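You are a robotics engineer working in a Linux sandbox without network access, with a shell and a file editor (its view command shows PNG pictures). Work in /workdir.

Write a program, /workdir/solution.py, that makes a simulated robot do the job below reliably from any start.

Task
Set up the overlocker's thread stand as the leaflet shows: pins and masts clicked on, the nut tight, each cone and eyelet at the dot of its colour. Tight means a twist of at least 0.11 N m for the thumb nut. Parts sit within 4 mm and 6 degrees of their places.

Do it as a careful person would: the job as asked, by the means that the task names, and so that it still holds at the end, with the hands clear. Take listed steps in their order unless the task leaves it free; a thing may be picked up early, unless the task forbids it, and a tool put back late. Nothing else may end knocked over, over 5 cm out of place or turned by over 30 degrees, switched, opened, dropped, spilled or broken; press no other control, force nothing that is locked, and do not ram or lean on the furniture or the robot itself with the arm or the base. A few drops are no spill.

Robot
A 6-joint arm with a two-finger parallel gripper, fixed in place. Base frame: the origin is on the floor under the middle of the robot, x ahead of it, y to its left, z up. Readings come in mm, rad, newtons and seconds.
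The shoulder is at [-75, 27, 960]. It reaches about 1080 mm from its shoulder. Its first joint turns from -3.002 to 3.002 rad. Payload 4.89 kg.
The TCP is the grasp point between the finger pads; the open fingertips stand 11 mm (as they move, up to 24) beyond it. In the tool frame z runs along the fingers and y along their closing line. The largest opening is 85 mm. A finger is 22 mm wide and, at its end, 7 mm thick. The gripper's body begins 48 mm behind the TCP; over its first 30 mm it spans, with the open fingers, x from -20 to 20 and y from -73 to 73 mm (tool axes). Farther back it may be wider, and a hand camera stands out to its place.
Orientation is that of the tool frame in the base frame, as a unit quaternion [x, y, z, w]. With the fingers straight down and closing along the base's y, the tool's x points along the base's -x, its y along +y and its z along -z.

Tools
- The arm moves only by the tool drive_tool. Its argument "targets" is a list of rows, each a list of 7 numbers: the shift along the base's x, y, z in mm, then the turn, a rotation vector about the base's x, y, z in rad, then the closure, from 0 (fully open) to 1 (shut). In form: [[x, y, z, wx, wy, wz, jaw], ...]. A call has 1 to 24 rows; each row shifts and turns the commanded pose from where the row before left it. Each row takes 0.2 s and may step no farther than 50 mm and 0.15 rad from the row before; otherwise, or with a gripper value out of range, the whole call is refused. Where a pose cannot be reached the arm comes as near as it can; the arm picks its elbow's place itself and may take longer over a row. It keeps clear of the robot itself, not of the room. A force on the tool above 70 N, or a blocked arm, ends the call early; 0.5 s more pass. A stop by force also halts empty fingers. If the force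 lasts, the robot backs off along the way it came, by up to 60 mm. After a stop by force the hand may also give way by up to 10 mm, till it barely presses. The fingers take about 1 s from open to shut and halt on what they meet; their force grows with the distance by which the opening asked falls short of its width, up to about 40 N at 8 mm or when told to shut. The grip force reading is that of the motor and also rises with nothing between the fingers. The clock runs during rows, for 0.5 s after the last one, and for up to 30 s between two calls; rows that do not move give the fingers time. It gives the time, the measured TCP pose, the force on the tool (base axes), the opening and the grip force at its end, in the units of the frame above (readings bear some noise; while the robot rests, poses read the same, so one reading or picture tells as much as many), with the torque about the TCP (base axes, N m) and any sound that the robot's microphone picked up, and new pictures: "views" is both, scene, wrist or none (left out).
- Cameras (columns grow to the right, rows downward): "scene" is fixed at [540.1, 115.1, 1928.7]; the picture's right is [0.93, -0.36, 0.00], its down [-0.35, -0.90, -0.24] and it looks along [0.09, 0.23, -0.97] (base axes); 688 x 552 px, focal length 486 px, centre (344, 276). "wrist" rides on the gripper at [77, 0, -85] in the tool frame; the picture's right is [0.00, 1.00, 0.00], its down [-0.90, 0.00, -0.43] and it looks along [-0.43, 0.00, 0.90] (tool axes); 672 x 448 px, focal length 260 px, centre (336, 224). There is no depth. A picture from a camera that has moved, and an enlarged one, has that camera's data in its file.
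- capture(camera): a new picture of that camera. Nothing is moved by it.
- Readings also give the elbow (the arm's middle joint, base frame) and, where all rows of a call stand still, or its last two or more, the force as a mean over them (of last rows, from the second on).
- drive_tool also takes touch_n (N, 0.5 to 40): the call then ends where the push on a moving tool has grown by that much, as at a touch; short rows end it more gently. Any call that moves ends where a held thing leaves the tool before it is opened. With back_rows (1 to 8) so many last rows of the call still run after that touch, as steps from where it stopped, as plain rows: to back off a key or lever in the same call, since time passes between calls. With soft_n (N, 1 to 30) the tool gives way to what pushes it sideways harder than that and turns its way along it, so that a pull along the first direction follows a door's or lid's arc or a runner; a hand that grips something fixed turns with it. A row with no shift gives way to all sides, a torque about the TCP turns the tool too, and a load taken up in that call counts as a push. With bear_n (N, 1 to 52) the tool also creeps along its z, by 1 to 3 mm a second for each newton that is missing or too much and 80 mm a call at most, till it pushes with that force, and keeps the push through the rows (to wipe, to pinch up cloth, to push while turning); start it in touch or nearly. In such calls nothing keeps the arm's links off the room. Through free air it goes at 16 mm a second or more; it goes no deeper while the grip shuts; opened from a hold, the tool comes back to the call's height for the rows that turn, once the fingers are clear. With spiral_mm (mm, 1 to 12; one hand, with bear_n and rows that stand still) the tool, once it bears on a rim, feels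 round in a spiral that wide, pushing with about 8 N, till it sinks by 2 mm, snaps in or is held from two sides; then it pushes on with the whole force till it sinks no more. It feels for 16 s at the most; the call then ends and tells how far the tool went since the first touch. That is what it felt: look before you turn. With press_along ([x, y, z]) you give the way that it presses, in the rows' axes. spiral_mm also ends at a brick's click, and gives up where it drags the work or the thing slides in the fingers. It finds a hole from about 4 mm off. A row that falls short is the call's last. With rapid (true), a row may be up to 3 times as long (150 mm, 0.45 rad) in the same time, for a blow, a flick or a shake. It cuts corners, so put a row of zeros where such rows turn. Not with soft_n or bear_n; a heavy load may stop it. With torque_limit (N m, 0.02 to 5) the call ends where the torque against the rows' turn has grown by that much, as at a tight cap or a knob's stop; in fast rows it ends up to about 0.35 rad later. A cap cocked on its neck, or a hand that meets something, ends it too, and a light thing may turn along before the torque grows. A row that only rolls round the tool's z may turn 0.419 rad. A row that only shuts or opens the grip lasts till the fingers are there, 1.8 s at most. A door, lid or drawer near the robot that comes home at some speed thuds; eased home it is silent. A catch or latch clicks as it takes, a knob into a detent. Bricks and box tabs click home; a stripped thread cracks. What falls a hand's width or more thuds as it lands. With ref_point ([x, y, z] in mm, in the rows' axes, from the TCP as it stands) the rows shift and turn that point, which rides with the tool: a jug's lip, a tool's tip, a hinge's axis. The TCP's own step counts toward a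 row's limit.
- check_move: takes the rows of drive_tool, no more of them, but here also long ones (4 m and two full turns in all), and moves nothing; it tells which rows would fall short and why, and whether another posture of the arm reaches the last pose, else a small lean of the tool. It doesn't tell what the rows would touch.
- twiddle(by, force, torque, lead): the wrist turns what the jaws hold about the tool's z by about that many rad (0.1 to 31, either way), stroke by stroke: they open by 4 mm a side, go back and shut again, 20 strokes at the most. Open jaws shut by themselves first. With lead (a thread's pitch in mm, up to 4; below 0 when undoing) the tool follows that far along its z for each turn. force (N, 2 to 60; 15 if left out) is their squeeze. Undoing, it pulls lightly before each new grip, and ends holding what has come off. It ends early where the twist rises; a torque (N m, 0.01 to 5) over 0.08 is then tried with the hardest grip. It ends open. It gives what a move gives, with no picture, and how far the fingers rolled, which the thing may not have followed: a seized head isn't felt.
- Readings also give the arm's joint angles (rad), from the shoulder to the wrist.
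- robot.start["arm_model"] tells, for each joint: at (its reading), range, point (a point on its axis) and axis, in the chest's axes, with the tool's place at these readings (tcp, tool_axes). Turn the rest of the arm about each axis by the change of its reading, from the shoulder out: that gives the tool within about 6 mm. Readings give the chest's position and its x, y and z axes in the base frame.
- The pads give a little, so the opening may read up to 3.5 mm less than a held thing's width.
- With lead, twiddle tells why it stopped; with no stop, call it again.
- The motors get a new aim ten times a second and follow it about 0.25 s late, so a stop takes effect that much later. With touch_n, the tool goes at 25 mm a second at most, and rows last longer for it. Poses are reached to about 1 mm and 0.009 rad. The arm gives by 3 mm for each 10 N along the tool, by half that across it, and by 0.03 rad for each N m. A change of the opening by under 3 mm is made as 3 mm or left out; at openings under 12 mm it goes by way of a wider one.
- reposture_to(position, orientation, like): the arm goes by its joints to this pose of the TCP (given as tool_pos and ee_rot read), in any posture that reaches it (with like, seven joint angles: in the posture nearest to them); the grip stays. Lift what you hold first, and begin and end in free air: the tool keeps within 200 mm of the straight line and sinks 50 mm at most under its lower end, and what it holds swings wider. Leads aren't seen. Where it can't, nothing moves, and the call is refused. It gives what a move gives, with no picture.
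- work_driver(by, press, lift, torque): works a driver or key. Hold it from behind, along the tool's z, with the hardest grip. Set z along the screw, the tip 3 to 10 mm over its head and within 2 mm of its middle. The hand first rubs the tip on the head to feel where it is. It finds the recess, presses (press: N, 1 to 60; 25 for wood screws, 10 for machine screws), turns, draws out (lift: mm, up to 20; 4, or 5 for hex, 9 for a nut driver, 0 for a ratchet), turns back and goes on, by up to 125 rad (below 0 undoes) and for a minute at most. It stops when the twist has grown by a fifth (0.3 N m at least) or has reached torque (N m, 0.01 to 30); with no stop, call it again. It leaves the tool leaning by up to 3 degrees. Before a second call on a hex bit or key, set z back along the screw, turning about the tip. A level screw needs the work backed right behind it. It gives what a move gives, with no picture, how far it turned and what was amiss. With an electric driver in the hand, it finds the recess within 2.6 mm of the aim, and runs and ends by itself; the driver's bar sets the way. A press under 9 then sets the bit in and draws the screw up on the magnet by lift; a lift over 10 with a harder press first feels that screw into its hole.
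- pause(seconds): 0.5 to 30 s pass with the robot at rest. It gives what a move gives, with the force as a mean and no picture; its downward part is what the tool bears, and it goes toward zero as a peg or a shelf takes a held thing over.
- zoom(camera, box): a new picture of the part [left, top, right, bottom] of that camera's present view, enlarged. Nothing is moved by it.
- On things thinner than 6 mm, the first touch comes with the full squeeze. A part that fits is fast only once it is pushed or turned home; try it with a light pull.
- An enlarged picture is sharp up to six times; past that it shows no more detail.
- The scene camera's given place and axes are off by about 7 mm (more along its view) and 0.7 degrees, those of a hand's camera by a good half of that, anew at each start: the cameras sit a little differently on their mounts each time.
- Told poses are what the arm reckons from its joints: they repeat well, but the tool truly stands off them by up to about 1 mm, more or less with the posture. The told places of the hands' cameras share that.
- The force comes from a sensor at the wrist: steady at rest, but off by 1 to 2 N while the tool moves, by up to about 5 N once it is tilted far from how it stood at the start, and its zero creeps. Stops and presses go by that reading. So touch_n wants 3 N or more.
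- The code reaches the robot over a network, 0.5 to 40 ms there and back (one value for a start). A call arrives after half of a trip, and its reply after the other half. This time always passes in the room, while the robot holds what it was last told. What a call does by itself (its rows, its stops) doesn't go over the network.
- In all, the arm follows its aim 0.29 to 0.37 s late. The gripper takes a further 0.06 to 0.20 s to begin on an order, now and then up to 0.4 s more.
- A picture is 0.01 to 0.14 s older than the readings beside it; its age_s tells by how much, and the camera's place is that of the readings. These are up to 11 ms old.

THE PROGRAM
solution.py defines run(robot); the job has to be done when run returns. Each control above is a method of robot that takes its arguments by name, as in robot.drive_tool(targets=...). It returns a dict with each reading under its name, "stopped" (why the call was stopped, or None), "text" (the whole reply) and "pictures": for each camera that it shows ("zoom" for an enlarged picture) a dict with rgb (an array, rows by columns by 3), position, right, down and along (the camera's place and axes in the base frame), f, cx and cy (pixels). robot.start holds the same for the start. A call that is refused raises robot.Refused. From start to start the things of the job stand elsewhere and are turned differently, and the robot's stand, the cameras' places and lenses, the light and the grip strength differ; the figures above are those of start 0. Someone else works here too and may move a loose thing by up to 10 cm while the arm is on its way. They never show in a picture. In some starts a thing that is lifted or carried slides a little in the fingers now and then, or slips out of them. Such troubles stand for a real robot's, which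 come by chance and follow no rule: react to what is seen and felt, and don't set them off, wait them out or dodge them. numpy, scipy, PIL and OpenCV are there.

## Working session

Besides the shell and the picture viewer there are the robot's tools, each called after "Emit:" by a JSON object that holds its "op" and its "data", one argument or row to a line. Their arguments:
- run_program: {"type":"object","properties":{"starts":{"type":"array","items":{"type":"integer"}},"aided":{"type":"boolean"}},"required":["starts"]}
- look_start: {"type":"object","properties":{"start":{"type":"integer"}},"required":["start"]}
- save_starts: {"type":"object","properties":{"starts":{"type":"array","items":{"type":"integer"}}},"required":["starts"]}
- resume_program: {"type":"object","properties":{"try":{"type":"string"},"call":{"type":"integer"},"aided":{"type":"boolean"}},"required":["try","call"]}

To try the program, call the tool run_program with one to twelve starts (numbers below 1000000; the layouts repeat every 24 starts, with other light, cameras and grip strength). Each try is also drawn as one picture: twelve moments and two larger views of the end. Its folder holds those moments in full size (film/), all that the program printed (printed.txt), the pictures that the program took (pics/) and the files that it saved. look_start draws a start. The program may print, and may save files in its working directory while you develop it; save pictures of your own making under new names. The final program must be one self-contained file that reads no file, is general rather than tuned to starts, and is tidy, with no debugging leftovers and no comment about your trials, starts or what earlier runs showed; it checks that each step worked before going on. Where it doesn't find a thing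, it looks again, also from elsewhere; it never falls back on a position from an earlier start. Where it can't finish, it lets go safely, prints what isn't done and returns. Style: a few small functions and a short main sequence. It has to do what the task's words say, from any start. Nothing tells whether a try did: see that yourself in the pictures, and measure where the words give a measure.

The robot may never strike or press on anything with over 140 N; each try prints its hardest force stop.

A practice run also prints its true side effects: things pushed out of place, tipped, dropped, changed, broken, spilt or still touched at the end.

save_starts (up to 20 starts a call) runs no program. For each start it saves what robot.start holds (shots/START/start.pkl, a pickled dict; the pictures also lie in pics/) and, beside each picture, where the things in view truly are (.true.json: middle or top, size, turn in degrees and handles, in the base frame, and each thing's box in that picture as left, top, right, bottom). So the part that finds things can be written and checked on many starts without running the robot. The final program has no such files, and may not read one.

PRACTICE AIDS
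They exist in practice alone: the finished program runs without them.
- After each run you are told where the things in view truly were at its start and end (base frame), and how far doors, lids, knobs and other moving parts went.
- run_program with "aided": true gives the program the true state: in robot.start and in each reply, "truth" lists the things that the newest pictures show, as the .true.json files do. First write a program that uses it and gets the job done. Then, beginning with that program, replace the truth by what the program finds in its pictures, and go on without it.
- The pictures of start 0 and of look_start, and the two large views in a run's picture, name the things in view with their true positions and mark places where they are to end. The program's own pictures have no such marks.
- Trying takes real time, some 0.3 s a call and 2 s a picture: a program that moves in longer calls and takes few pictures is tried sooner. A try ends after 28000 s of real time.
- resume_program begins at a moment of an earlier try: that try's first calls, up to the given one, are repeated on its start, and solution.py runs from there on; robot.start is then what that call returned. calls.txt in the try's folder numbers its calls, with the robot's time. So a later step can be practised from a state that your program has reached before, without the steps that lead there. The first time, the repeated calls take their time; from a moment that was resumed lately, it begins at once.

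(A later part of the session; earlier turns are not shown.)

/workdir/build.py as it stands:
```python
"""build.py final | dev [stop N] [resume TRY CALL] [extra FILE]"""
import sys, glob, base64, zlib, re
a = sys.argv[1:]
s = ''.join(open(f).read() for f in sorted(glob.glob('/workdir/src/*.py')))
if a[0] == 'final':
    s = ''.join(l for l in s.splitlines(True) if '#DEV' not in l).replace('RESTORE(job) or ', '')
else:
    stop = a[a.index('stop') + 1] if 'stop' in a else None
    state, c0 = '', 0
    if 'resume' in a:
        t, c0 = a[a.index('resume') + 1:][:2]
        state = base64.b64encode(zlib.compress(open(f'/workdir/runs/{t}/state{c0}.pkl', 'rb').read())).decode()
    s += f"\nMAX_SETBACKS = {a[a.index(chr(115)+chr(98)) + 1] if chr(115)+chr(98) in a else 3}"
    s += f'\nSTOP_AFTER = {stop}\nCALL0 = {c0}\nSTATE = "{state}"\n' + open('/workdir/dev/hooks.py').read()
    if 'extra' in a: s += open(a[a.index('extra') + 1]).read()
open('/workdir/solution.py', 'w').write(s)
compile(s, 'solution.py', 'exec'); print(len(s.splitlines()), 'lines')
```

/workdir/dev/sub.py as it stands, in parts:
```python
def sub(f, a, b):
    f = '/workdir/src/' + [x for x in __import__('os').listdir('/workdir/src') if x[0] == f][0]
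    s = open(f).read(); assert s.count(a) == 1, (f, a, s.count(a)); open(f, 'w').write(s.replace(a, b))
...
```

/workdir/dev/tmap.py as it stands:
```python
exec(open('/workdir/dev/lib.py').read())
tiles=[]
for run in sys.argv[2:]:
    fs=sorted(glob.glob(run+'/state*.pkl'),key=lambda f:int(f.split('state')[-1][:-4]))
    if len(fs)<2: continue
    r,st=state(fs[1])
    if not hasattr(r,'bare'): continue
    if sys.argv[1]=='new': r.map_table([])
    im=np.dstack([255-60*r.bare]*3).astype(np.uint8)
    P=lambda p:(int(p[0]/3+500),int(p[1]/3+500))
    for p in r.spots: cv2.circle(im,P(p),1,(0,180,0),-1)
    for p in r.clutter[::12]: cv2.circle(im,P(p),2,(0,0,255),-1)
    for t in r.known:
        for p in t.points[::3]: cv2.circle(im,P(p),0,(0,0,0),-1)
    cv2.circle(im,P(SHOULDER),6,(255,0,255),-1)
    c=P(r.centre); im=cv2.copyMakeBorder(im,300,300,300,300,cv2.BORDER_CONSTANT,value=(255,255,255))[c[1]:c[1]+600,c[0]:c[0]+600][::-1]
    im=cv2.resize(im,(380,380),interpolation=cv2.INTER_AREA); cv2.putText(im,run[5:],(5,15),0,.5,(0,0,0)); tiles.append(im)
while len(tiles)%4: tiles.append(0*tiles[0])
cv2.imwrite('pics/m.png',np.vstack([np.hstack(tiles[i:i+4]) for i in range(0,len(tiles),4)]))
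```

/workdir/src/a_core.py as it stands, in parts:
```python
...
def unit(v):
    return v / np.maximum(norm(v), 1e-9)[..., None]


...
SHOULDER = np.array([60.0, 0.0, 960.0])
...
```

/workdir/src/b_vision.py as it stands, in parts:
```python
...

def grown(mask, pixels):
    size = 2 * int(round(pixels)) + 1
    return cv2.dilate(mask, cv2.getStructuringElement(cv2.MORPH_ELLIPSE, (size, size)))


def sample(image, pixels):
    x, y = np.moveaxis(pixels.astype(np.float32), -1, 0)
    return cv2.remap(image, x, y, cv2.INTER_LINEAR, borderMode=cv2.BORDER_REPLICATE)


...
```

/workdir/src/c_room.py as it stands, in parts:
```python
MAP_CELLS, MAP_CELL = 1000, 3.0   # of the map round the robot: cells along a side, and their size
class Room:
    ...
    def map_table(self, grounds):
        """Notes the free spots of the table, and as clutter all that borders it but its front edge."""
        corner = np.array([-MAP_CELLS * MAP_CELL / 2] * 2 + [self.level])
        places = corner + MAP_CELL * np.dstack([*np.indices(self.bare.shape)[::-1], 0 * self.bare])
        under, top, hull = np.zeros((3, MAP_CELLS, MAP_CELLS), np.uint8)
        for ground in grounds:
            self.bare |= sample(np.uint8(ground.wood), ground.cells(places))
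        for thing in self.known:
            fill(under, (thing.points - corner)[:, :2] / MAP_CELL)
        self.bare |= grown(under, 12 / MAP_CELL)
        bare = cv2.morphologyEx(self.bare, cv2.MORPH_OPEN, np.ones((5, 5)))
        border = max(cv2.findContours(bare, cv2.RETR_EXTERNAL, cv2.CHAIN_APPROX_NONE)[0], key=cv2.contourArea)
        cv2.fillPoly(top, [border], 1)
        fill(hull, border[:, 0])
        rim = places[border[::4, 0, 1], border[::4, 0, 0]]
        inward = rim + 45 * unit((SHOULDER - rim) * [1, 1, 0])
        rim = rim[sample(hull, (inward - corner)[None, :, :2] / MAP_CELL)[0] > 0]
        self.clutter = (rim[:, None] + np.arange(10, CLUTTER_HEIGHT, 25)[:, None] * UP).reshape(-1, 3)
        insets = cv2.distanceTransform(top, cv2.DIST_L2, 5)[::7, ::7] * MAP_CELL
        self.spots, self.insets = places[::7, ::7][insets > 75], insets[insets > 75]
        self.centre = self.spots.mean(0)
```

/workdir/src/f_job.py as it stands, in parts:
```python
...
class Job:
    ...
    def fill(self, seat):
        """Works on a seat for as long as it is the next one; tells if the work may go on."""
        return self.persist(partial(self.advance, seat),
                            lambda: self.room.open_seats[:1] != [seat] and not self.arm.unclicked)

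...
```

View /workdir/pics/m.png

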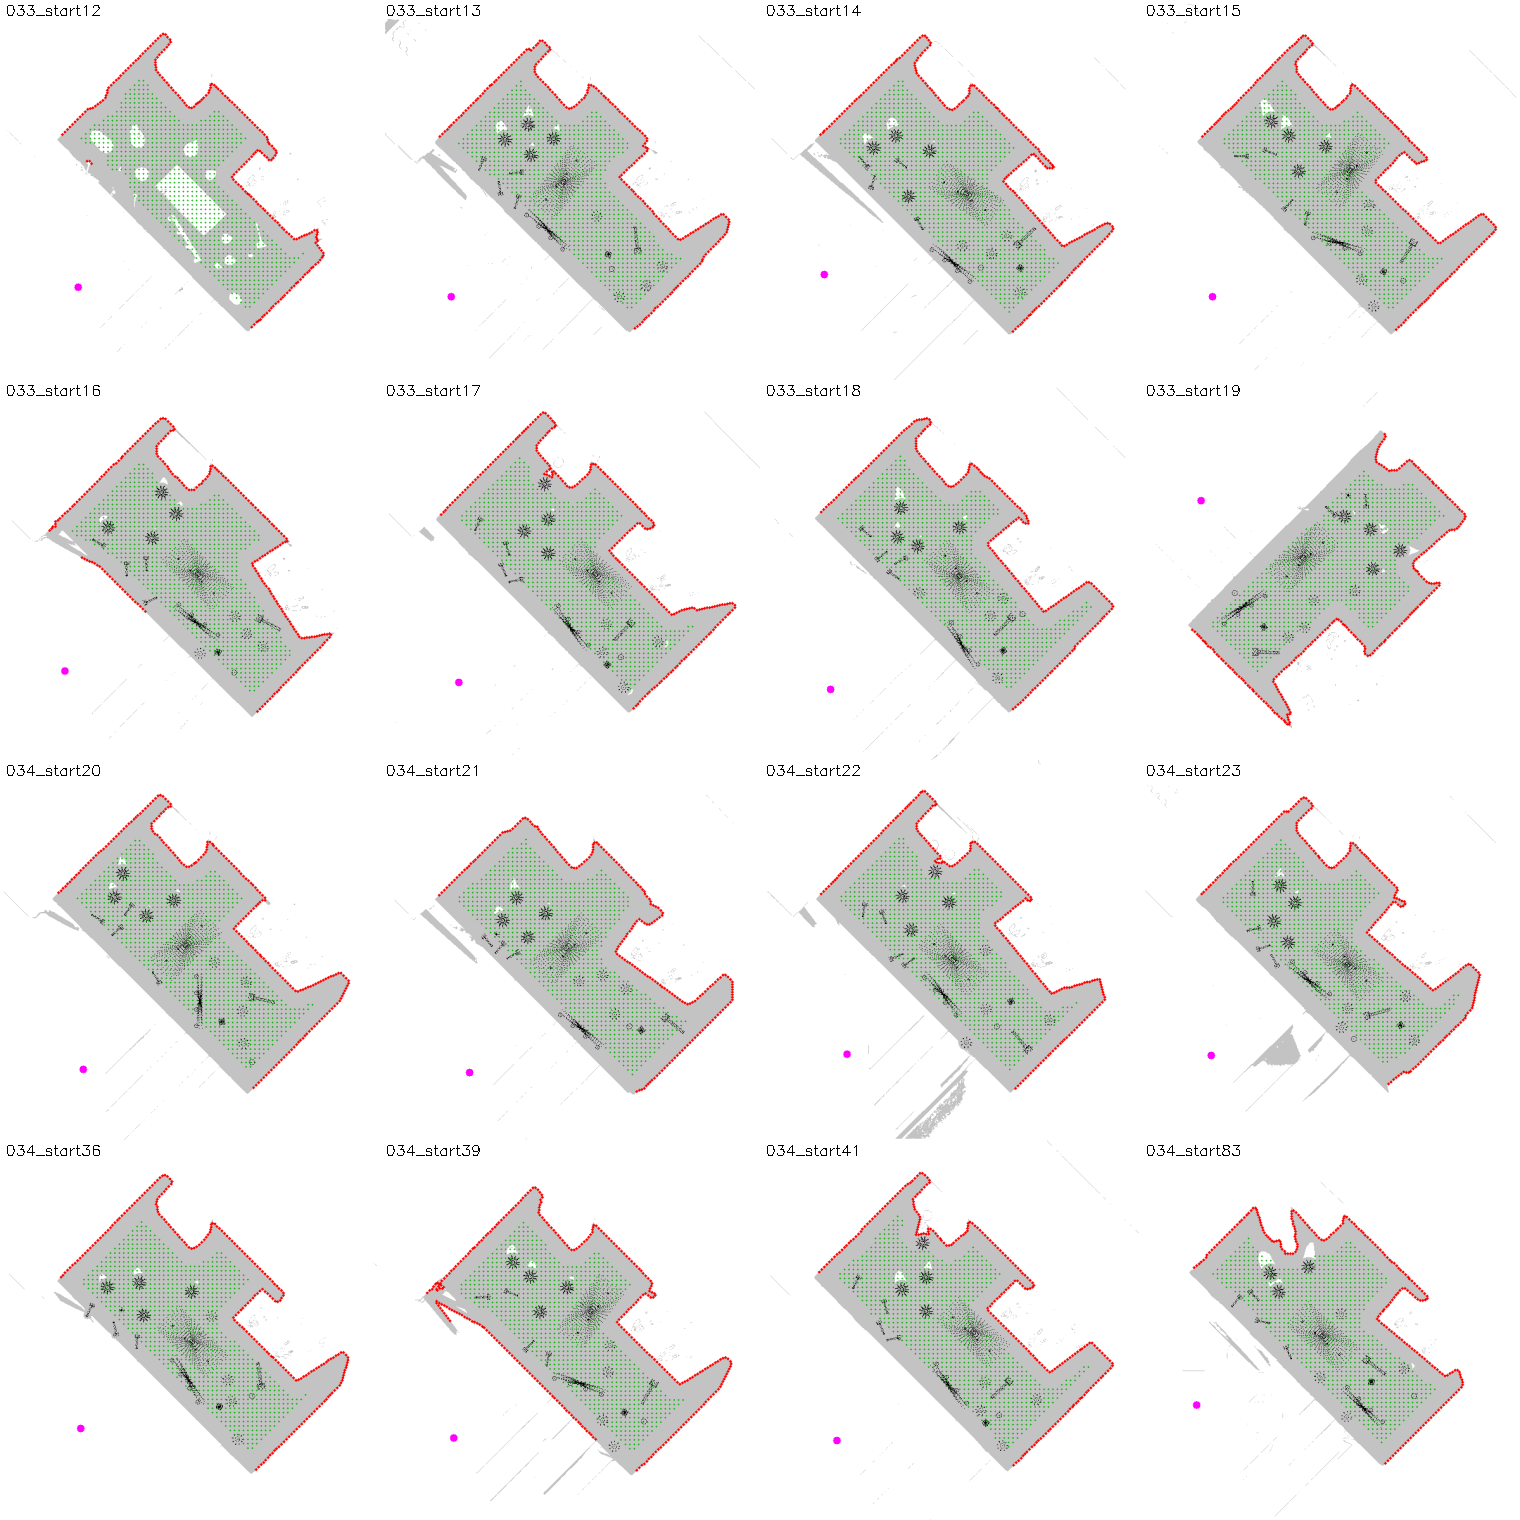

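```bash
cd /workdir && cat dev/sub.py && python3 - <<'E'
exec(open('dev/sub.py').read())
sub('c','''        under, top, hull = np.zeros((3, MAP_CELLS, MAP_CELLS), np.uint8)
''','''        under = np.zeros_like(self.bare)
''')
sub('c','''        bare = cv2.morphologyEx(self.bare, cv2.MORPH_OPEN, np.ones((5, 5)))
        border = max(cv2.findContours(bare, cv2.RETR_EXTERNAL, cv2.CHAIN_APPROX_NONE)[0], key=cv2.contourArea)
        cv2.fillPoly(top, [border], 1)
        fill(hull, border[:, 0])
        rim = places[border[::4, 0, 1], border[::4, 0, 0]]
        inward = rim + 45 * unit((SHOULDER - rim) * [1, 1, 0])
        rim = rim[sample(hull, (inward - corner)[None, :, :2] / MAP_CELL)[0] > 0]
''','''        top, border = largest_patch(largest_patch(self.bare, 6 / MAP_CELL)[0], 30 / MAP_CELL)
        rim = places[border[::4, 1], border[::4, 0]]
        inward = rim + np.arange(10, 600, 10)[:, None, None] * unit((SHOULDER - rim) * [1, 1, 0])
        rim = rim[sample(top, (inward - corner)[..., :2] / MAP_CELL).sum(0) > 6]
''')
sub('b','''def grown(mask, pixels):
    size = 2 * int(round(pixels)) + 1
    return cv2.dilate(mask, cv2.getStructuringElement(cv2.MORPH_ELLIPSE, (size, size)))
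''','''def disc(radius):
    size = 2 * int(round(radius)) + 1
    return cv2.getStructuringElement(cv2.MORPH_ELLIPSE, (size, size))


def grown(mask, pixels):
    return cv2.dilate(mask, disc(pixels))


def largest_patch(mask, radius):
    """The largest patch of a mask that a disc can sweep, with its holes filled, and its border."""
    mask = cv2.morphologyEx(mask, cv2.MORPH_OPEN, disc(radius))
    border = max(cv2.findContours(mask, cv2.RETR_EXTERNAL, cv2.CHAIN_APPROX_NONE)[0], key=cv2.contourArea)
    return cv2.fillPoly(np.zeros_like(mask), [border], 1), border[:, 0]
''')
E
python3 dev/tmap.py new runs/033_* runs/034_*
```

```text
def sub(f, a, b):
    f = '/workdir/src/' + [x for x in __import__('os').listdir('/workdir/src') if x[0] == f][0]
    s = open(f).read(); assert s.count(a) == 1, (f, a, s.count(a)); open(f, 'w').write(s.replace(a, b))
def cut(f, a, b, new):
    f = '/workdir/src/' + [x for x in __import__('os').listdir('/workdir/src') if x[0] == f][0]
    s = open(f).read(); assert s.count(a) == 1, (a, s.count(a)); i = s.index(a); j = s.index(b, i + 1) if b else len(s); open(f, 'w').write(s[:i] + new + s[j:])
```

View /workdir/pics/m.png

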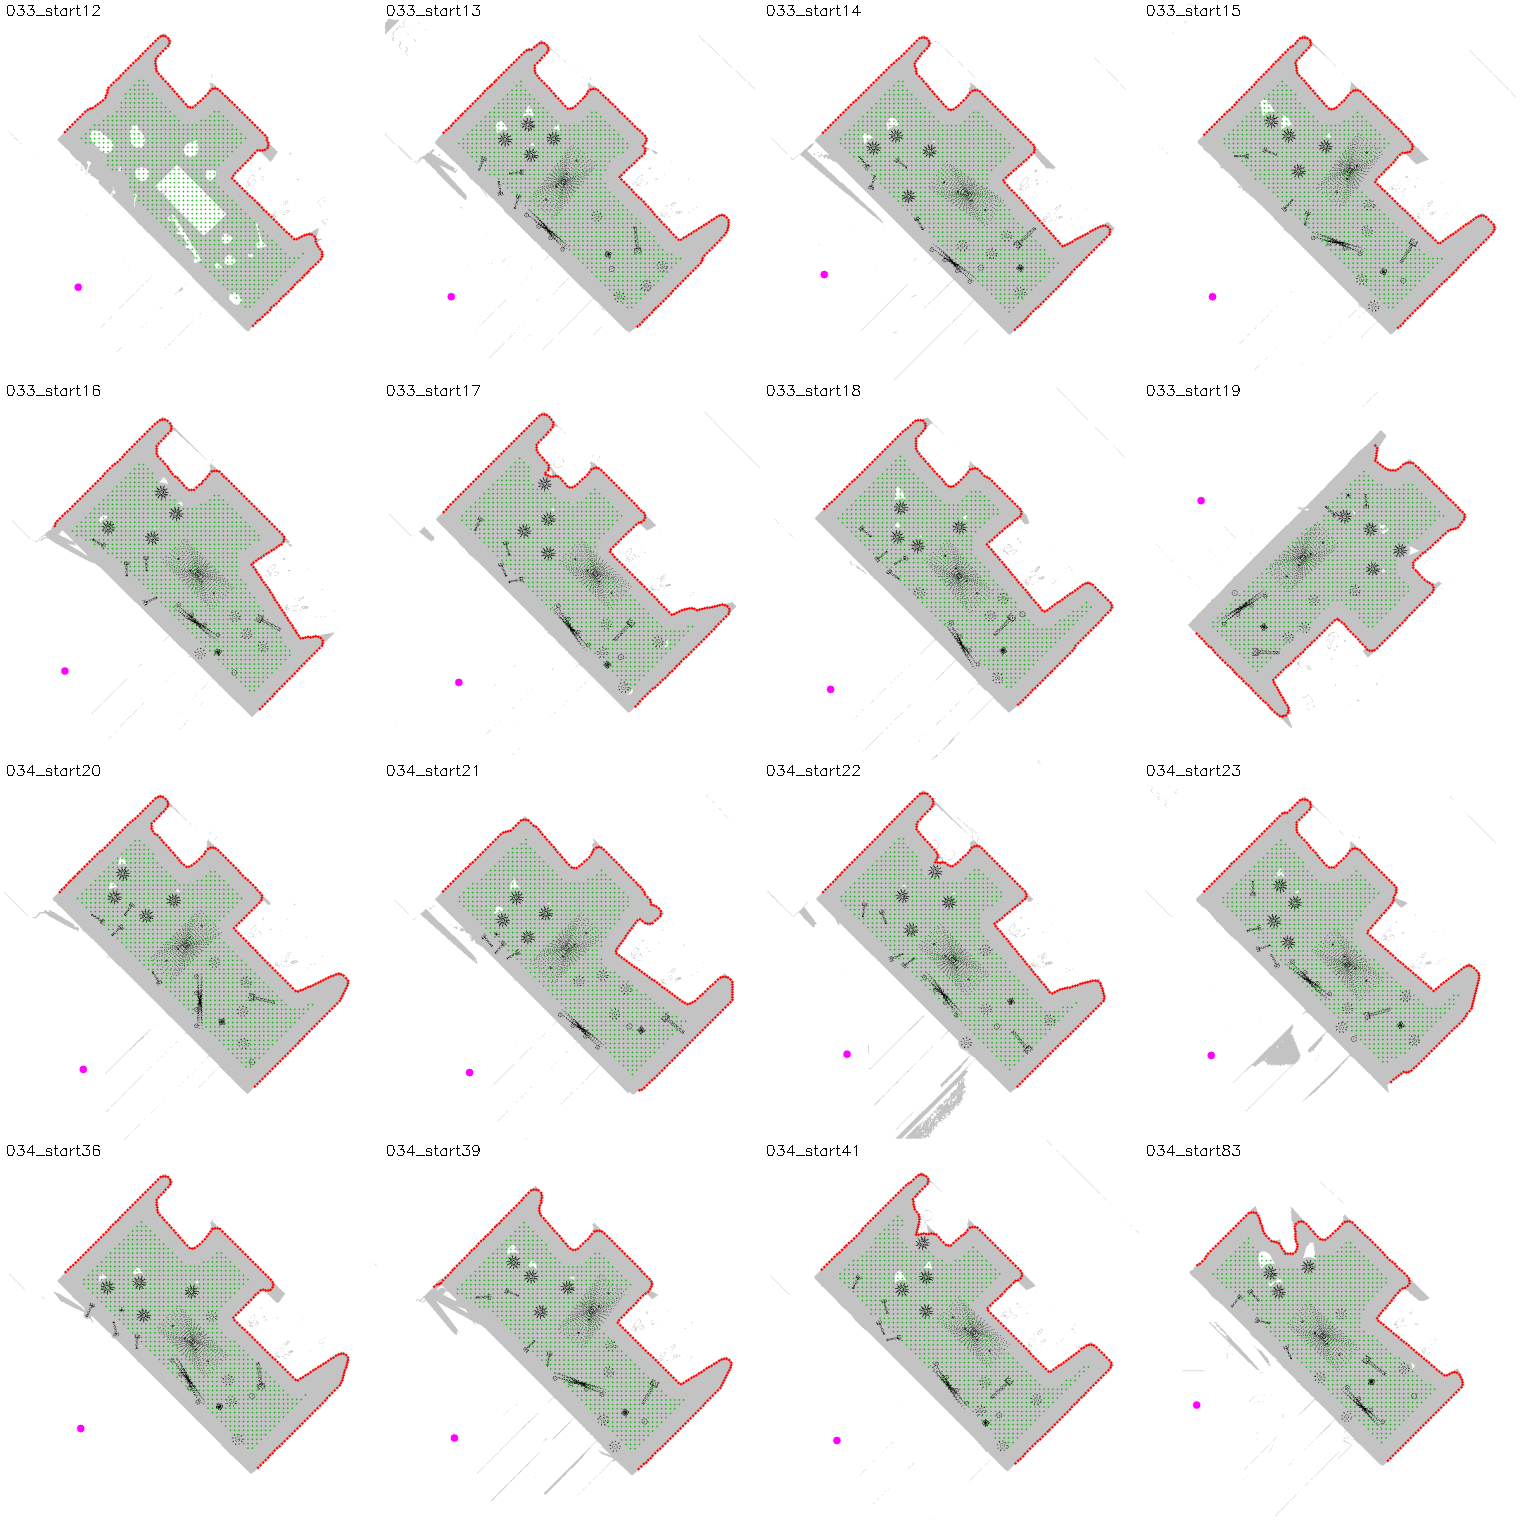

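```bash
cd /workdir && for r in runs/034_*; do echo "== $r $(tail -2 $r/printed.txt | tr '\n' ' ')"; grep -B3 -A0 "^Setback" $r/printed.txt | cut -c1-170; done | head -120; grep -E "plan |drag|Setback|slide \[" runs/034_start83/printed.txt | cut -c1-100
```

```text
== runs/034_start20 The thread stand is set up. end calls 555 real 1845 cpu 254 mem 506 
   examine cone holder 0.90 [680.2  508.71 755.63] moved [0. 0. 0.] 
   plan cone holder cost 0 w 50 askew 0.0 up 1 seat True lean 0->0 q [ 0.52  0.97  1.12  2.09  1.57 -0.  ] -> [ 0.73  1.18  0.64  1.81  1.57 -0.05]
   follow cone holder 0.28 bare 1.00
Setback: something has been moved.
== runs/034_start21 The thread stand is set up. end calls 537 real 1907 cpu 251 mem 498 
   examine cone holder 0.89 [577.72 436.67 755.92] moved [-1.5 -1.5  0. ] 
   plan cone holder cost 0 w 50 askew 0.0 up 1 seat True lean 0->0 q [ 0.5   0.73  1.61  2.34  1.57 -0.02] -> [ 0.72  1.11  0.78  1.89  1.57 -0.06]
   follow cone holder 0.29 bare 1.00
Setback: something has been moved.
== runs/034_start22 The thread stand is set up. end calls 523 real 1719 cpu 231 mem 523 
== runs/034_start23 The thread stand is set up. end calls 613 real 2025 cpu 277 mem 506 
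   examine cone holder 0.91 [984.44 279.41 756.68] moved [ 3.  -1.5  0. ] 
   plan cone holder cost 7 w 50 askew 0.0 up 1 seat True lean 15->15 q [ 0.15  1.34  0.44  2.04  1.54 -0.11] -> [0.51 0.85 1.38 2.45 1.71 0.53]
   follow cone holder 0.29 bare 1.00
Setback: something has been moved.
== runs/034_start36 The thread stand is set up. end calls 495 real 1704 cpu 228 mem 507 
== runs/034_start39 Not done: spool pin not on, cone holder not on, cone holder not on, cone holder not on, cone holder not on, long mast not on, mast extension not on, guide bar not on, thumb nut not on, yellow cone not on, green cone not on, red cone not on, blue cone not on. end calls 677 real 2174 cpu 498 mem 480 
== runs/034_start41 The thread stand is set up. end calls 551 real 1905 cpu 245 mem 479 
== runs/034_start83 The thread stand is set up. end calls 765 real 2602 cpu 465 mem 462 
   examine cone holder 0.87 [747.03 432.65 756.31] moved [0. 0. 0.] 
   plan cone holder cost 0 w 50 askew 0.0 up 1 seat True lean 0->0 q [ 0.4   0.99  1.08  2.07  1.57 -0.13] -> [0.34 0.65 1.67 2.32 1.57 0.29]
   follow cone holder 0.30 bare 1.00
Setback: something has been moved.
--
   grip 12.1 slip [0.12 0.14 0.09] [ 0.02 -0.26 -0.07] force [0.9, 0.9, -0.5]
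   route 19 nodes of 1343 least 13 lows [30 32 33 35 37 39 41 43 45 47]
   hold 0.15 slide -16.5 58
Setback: the long mast does not sit in the hand as it should.
--
   grip 22.0 slip [ 0.46 -0.03 -0.42] [ 0.06 -0.15 -0.12] force [0.9, -0.2, -1.5]
   route 28 nodes of 3574 least 4 lows [ 35  51  35  19  35  19  35  51  66  82  97 144 191 230]
   ! 531 drive_tool stopped in row 7: the held thing left the tool; the commanded pose is now the measured one None
Setback: the arm stopped short (stopped in row 7: the held thing left the tool; the commanded pose is now the measured one).
   plan spool pin cost 285 w 8 askew 0.0 up 1 seat False lean 49->50 q [0.38 0.68 1.74 1.69 1.11 0.4
   plan spool pin cost 0 w 8 askew 0.0 up 1 seat True lean 0->0 q [ 1.04  0.69  1.6   2.29  1.57 -0.
   plan spool pin cost 287 w 8 askew 0.0 up 1 seat False lean 44->55 q [0.98 0.77 2.46 3.99 1.63 0.0
   plan spool pin cost 0 w 8 askew 0.0 up 1 seat True lean 0->0 q [1.05 0.64 1.68 2.33 1.57 0.  ] ->
   plan spool pin cost 295 w 8 askew 0.0 up 1 seat False lean 49->50 q [-0.12  0.57  2.05  2.07  0.8
   plan spool pin cost 0 w 8 askew 0.0 up 1 seat True lean 0->0 q [ 1.03  0.69  1.6   2.29  1.57 -0.
   plan spool pin cost 308 w 8 askew 0.0 up 1 seat False lean 29->70 q [ 0.63  0.57  1.99  2.49  1.0
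   plan spool pin cost 0 w 8 askew 0.0 up 1 seat True lean 0->0 q [ 0.78  0.47  2.    2.47  1.57 -0.
   plan cone holder cost 0 w 50 askew 0.0 up 1 seat True lean 0->0 q [-0.26  0.79  1.49  2.28  1.57 
   plan cone holder cost 0 w 50 askew 0.0 up 1 seat True lean 0->0 q [-0.01  0.6   1.87  2.47  1.57 
   plan cone holder cost 0 w 50 askew 0.0 up 1 seat True lean 0->0 q [ 0.4   0.99  1.08  2.07  1.57 
Setback: something has been moved.
   plan cone holder cost 16 w 50 askew 0.0 up 1 seat True lean 25->25 q [0.05 1.37 0.47 2.27 1.59 0.
   plan cone holder cost 0 w 50 askew 0.0 up 1 seat True lean 0->0 q [0.31 0.98 1.06 2.04 1.57 0.1 ]
   plan long mast cost 399 w 12 askew 0.0 up -0 seat False lean 9->9 q [0.09 1.07 0.94 2.13 1.68 0.7
   plan long mast cost 271 w 12 askew 0.0 up 1 seat False lean 46->50 q [1.09 1.07 0.91 1.19 1.54 0.
   plan long mast cost 7 w 12 askew 0.0 up 1 seat True lean 0->0 q [ 1.05  0.58  1.66  2.24  1.57 -0
Setback: the long mast does not sit in the hand as it should.
   plan long mast cost 272 w 12 askew 0.0 up 1 seat False lean 46->50 q [ 0.99  0.85  1.98  3.63  1.
   plan long mast cost 7 w 12 askew 0.0 up 1 seat True lean 0->0 q [1.03 0.63 1.57 2.2  1.57 0.52] -
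   plan mast extension cost 1 w 22 askew 0.0 up 1 seat True lean 0->0 q [-0.03  0.98  0.91  1.88  1.
   plan guide bar cost 35 w 22 askew 0.0 up 1 seat True lean 0->0 q [-0.18  0.93  1.19  2.12  1.57  
Setback: the arm stopped short (stopped in row 7: the held thing left the tool; the commanded pose i
   plan guide bar cost 34 w 22 askew 0.0 up 1 seat True lean 0->0 q [-0.09  1.05  0.94  2.    1.57  
   plan thumb nut cost 268 w 26 askew 0.0 up 1 seat False lean 35->35 q [-0.1   1.42  0.44  2.47  1.
   plan thumb nut cost 7 w 26 askew 0.0 up 1 seat True lean 0->0 q [-0.11  0.82  1.42  2.24  1.57 -0
   plan blue cone cost 11 w 48 askew 0.0 up 1 seat True lean 20->20 q [ 0.85  0.62  1.74  2.7   1.5 
   plan red cone cost 16 w 48 askew 0.0 up 1 seat True lean 20->20 q [ 0.94  0.92  1.12  2.26  1.3  
   plan green cone cost 15 w 48 askew 0.0 up 1 seat True lean 20->20 q [ 0.73  0.53  1.91  2.78  1.5
   plan yellow cone cost 15 w 48 askew 0.0 up 1 seat True lean 20->20 q [ 1.07  0.95  1.09  2.38  1.
```

```bash
cd /workdir && cp -r src bak/src_035 && python3 build.py dev sb 12 && python3 -c "import ast;ast.parse(open('solution.py').read())"
```

```text
2217 lines
```

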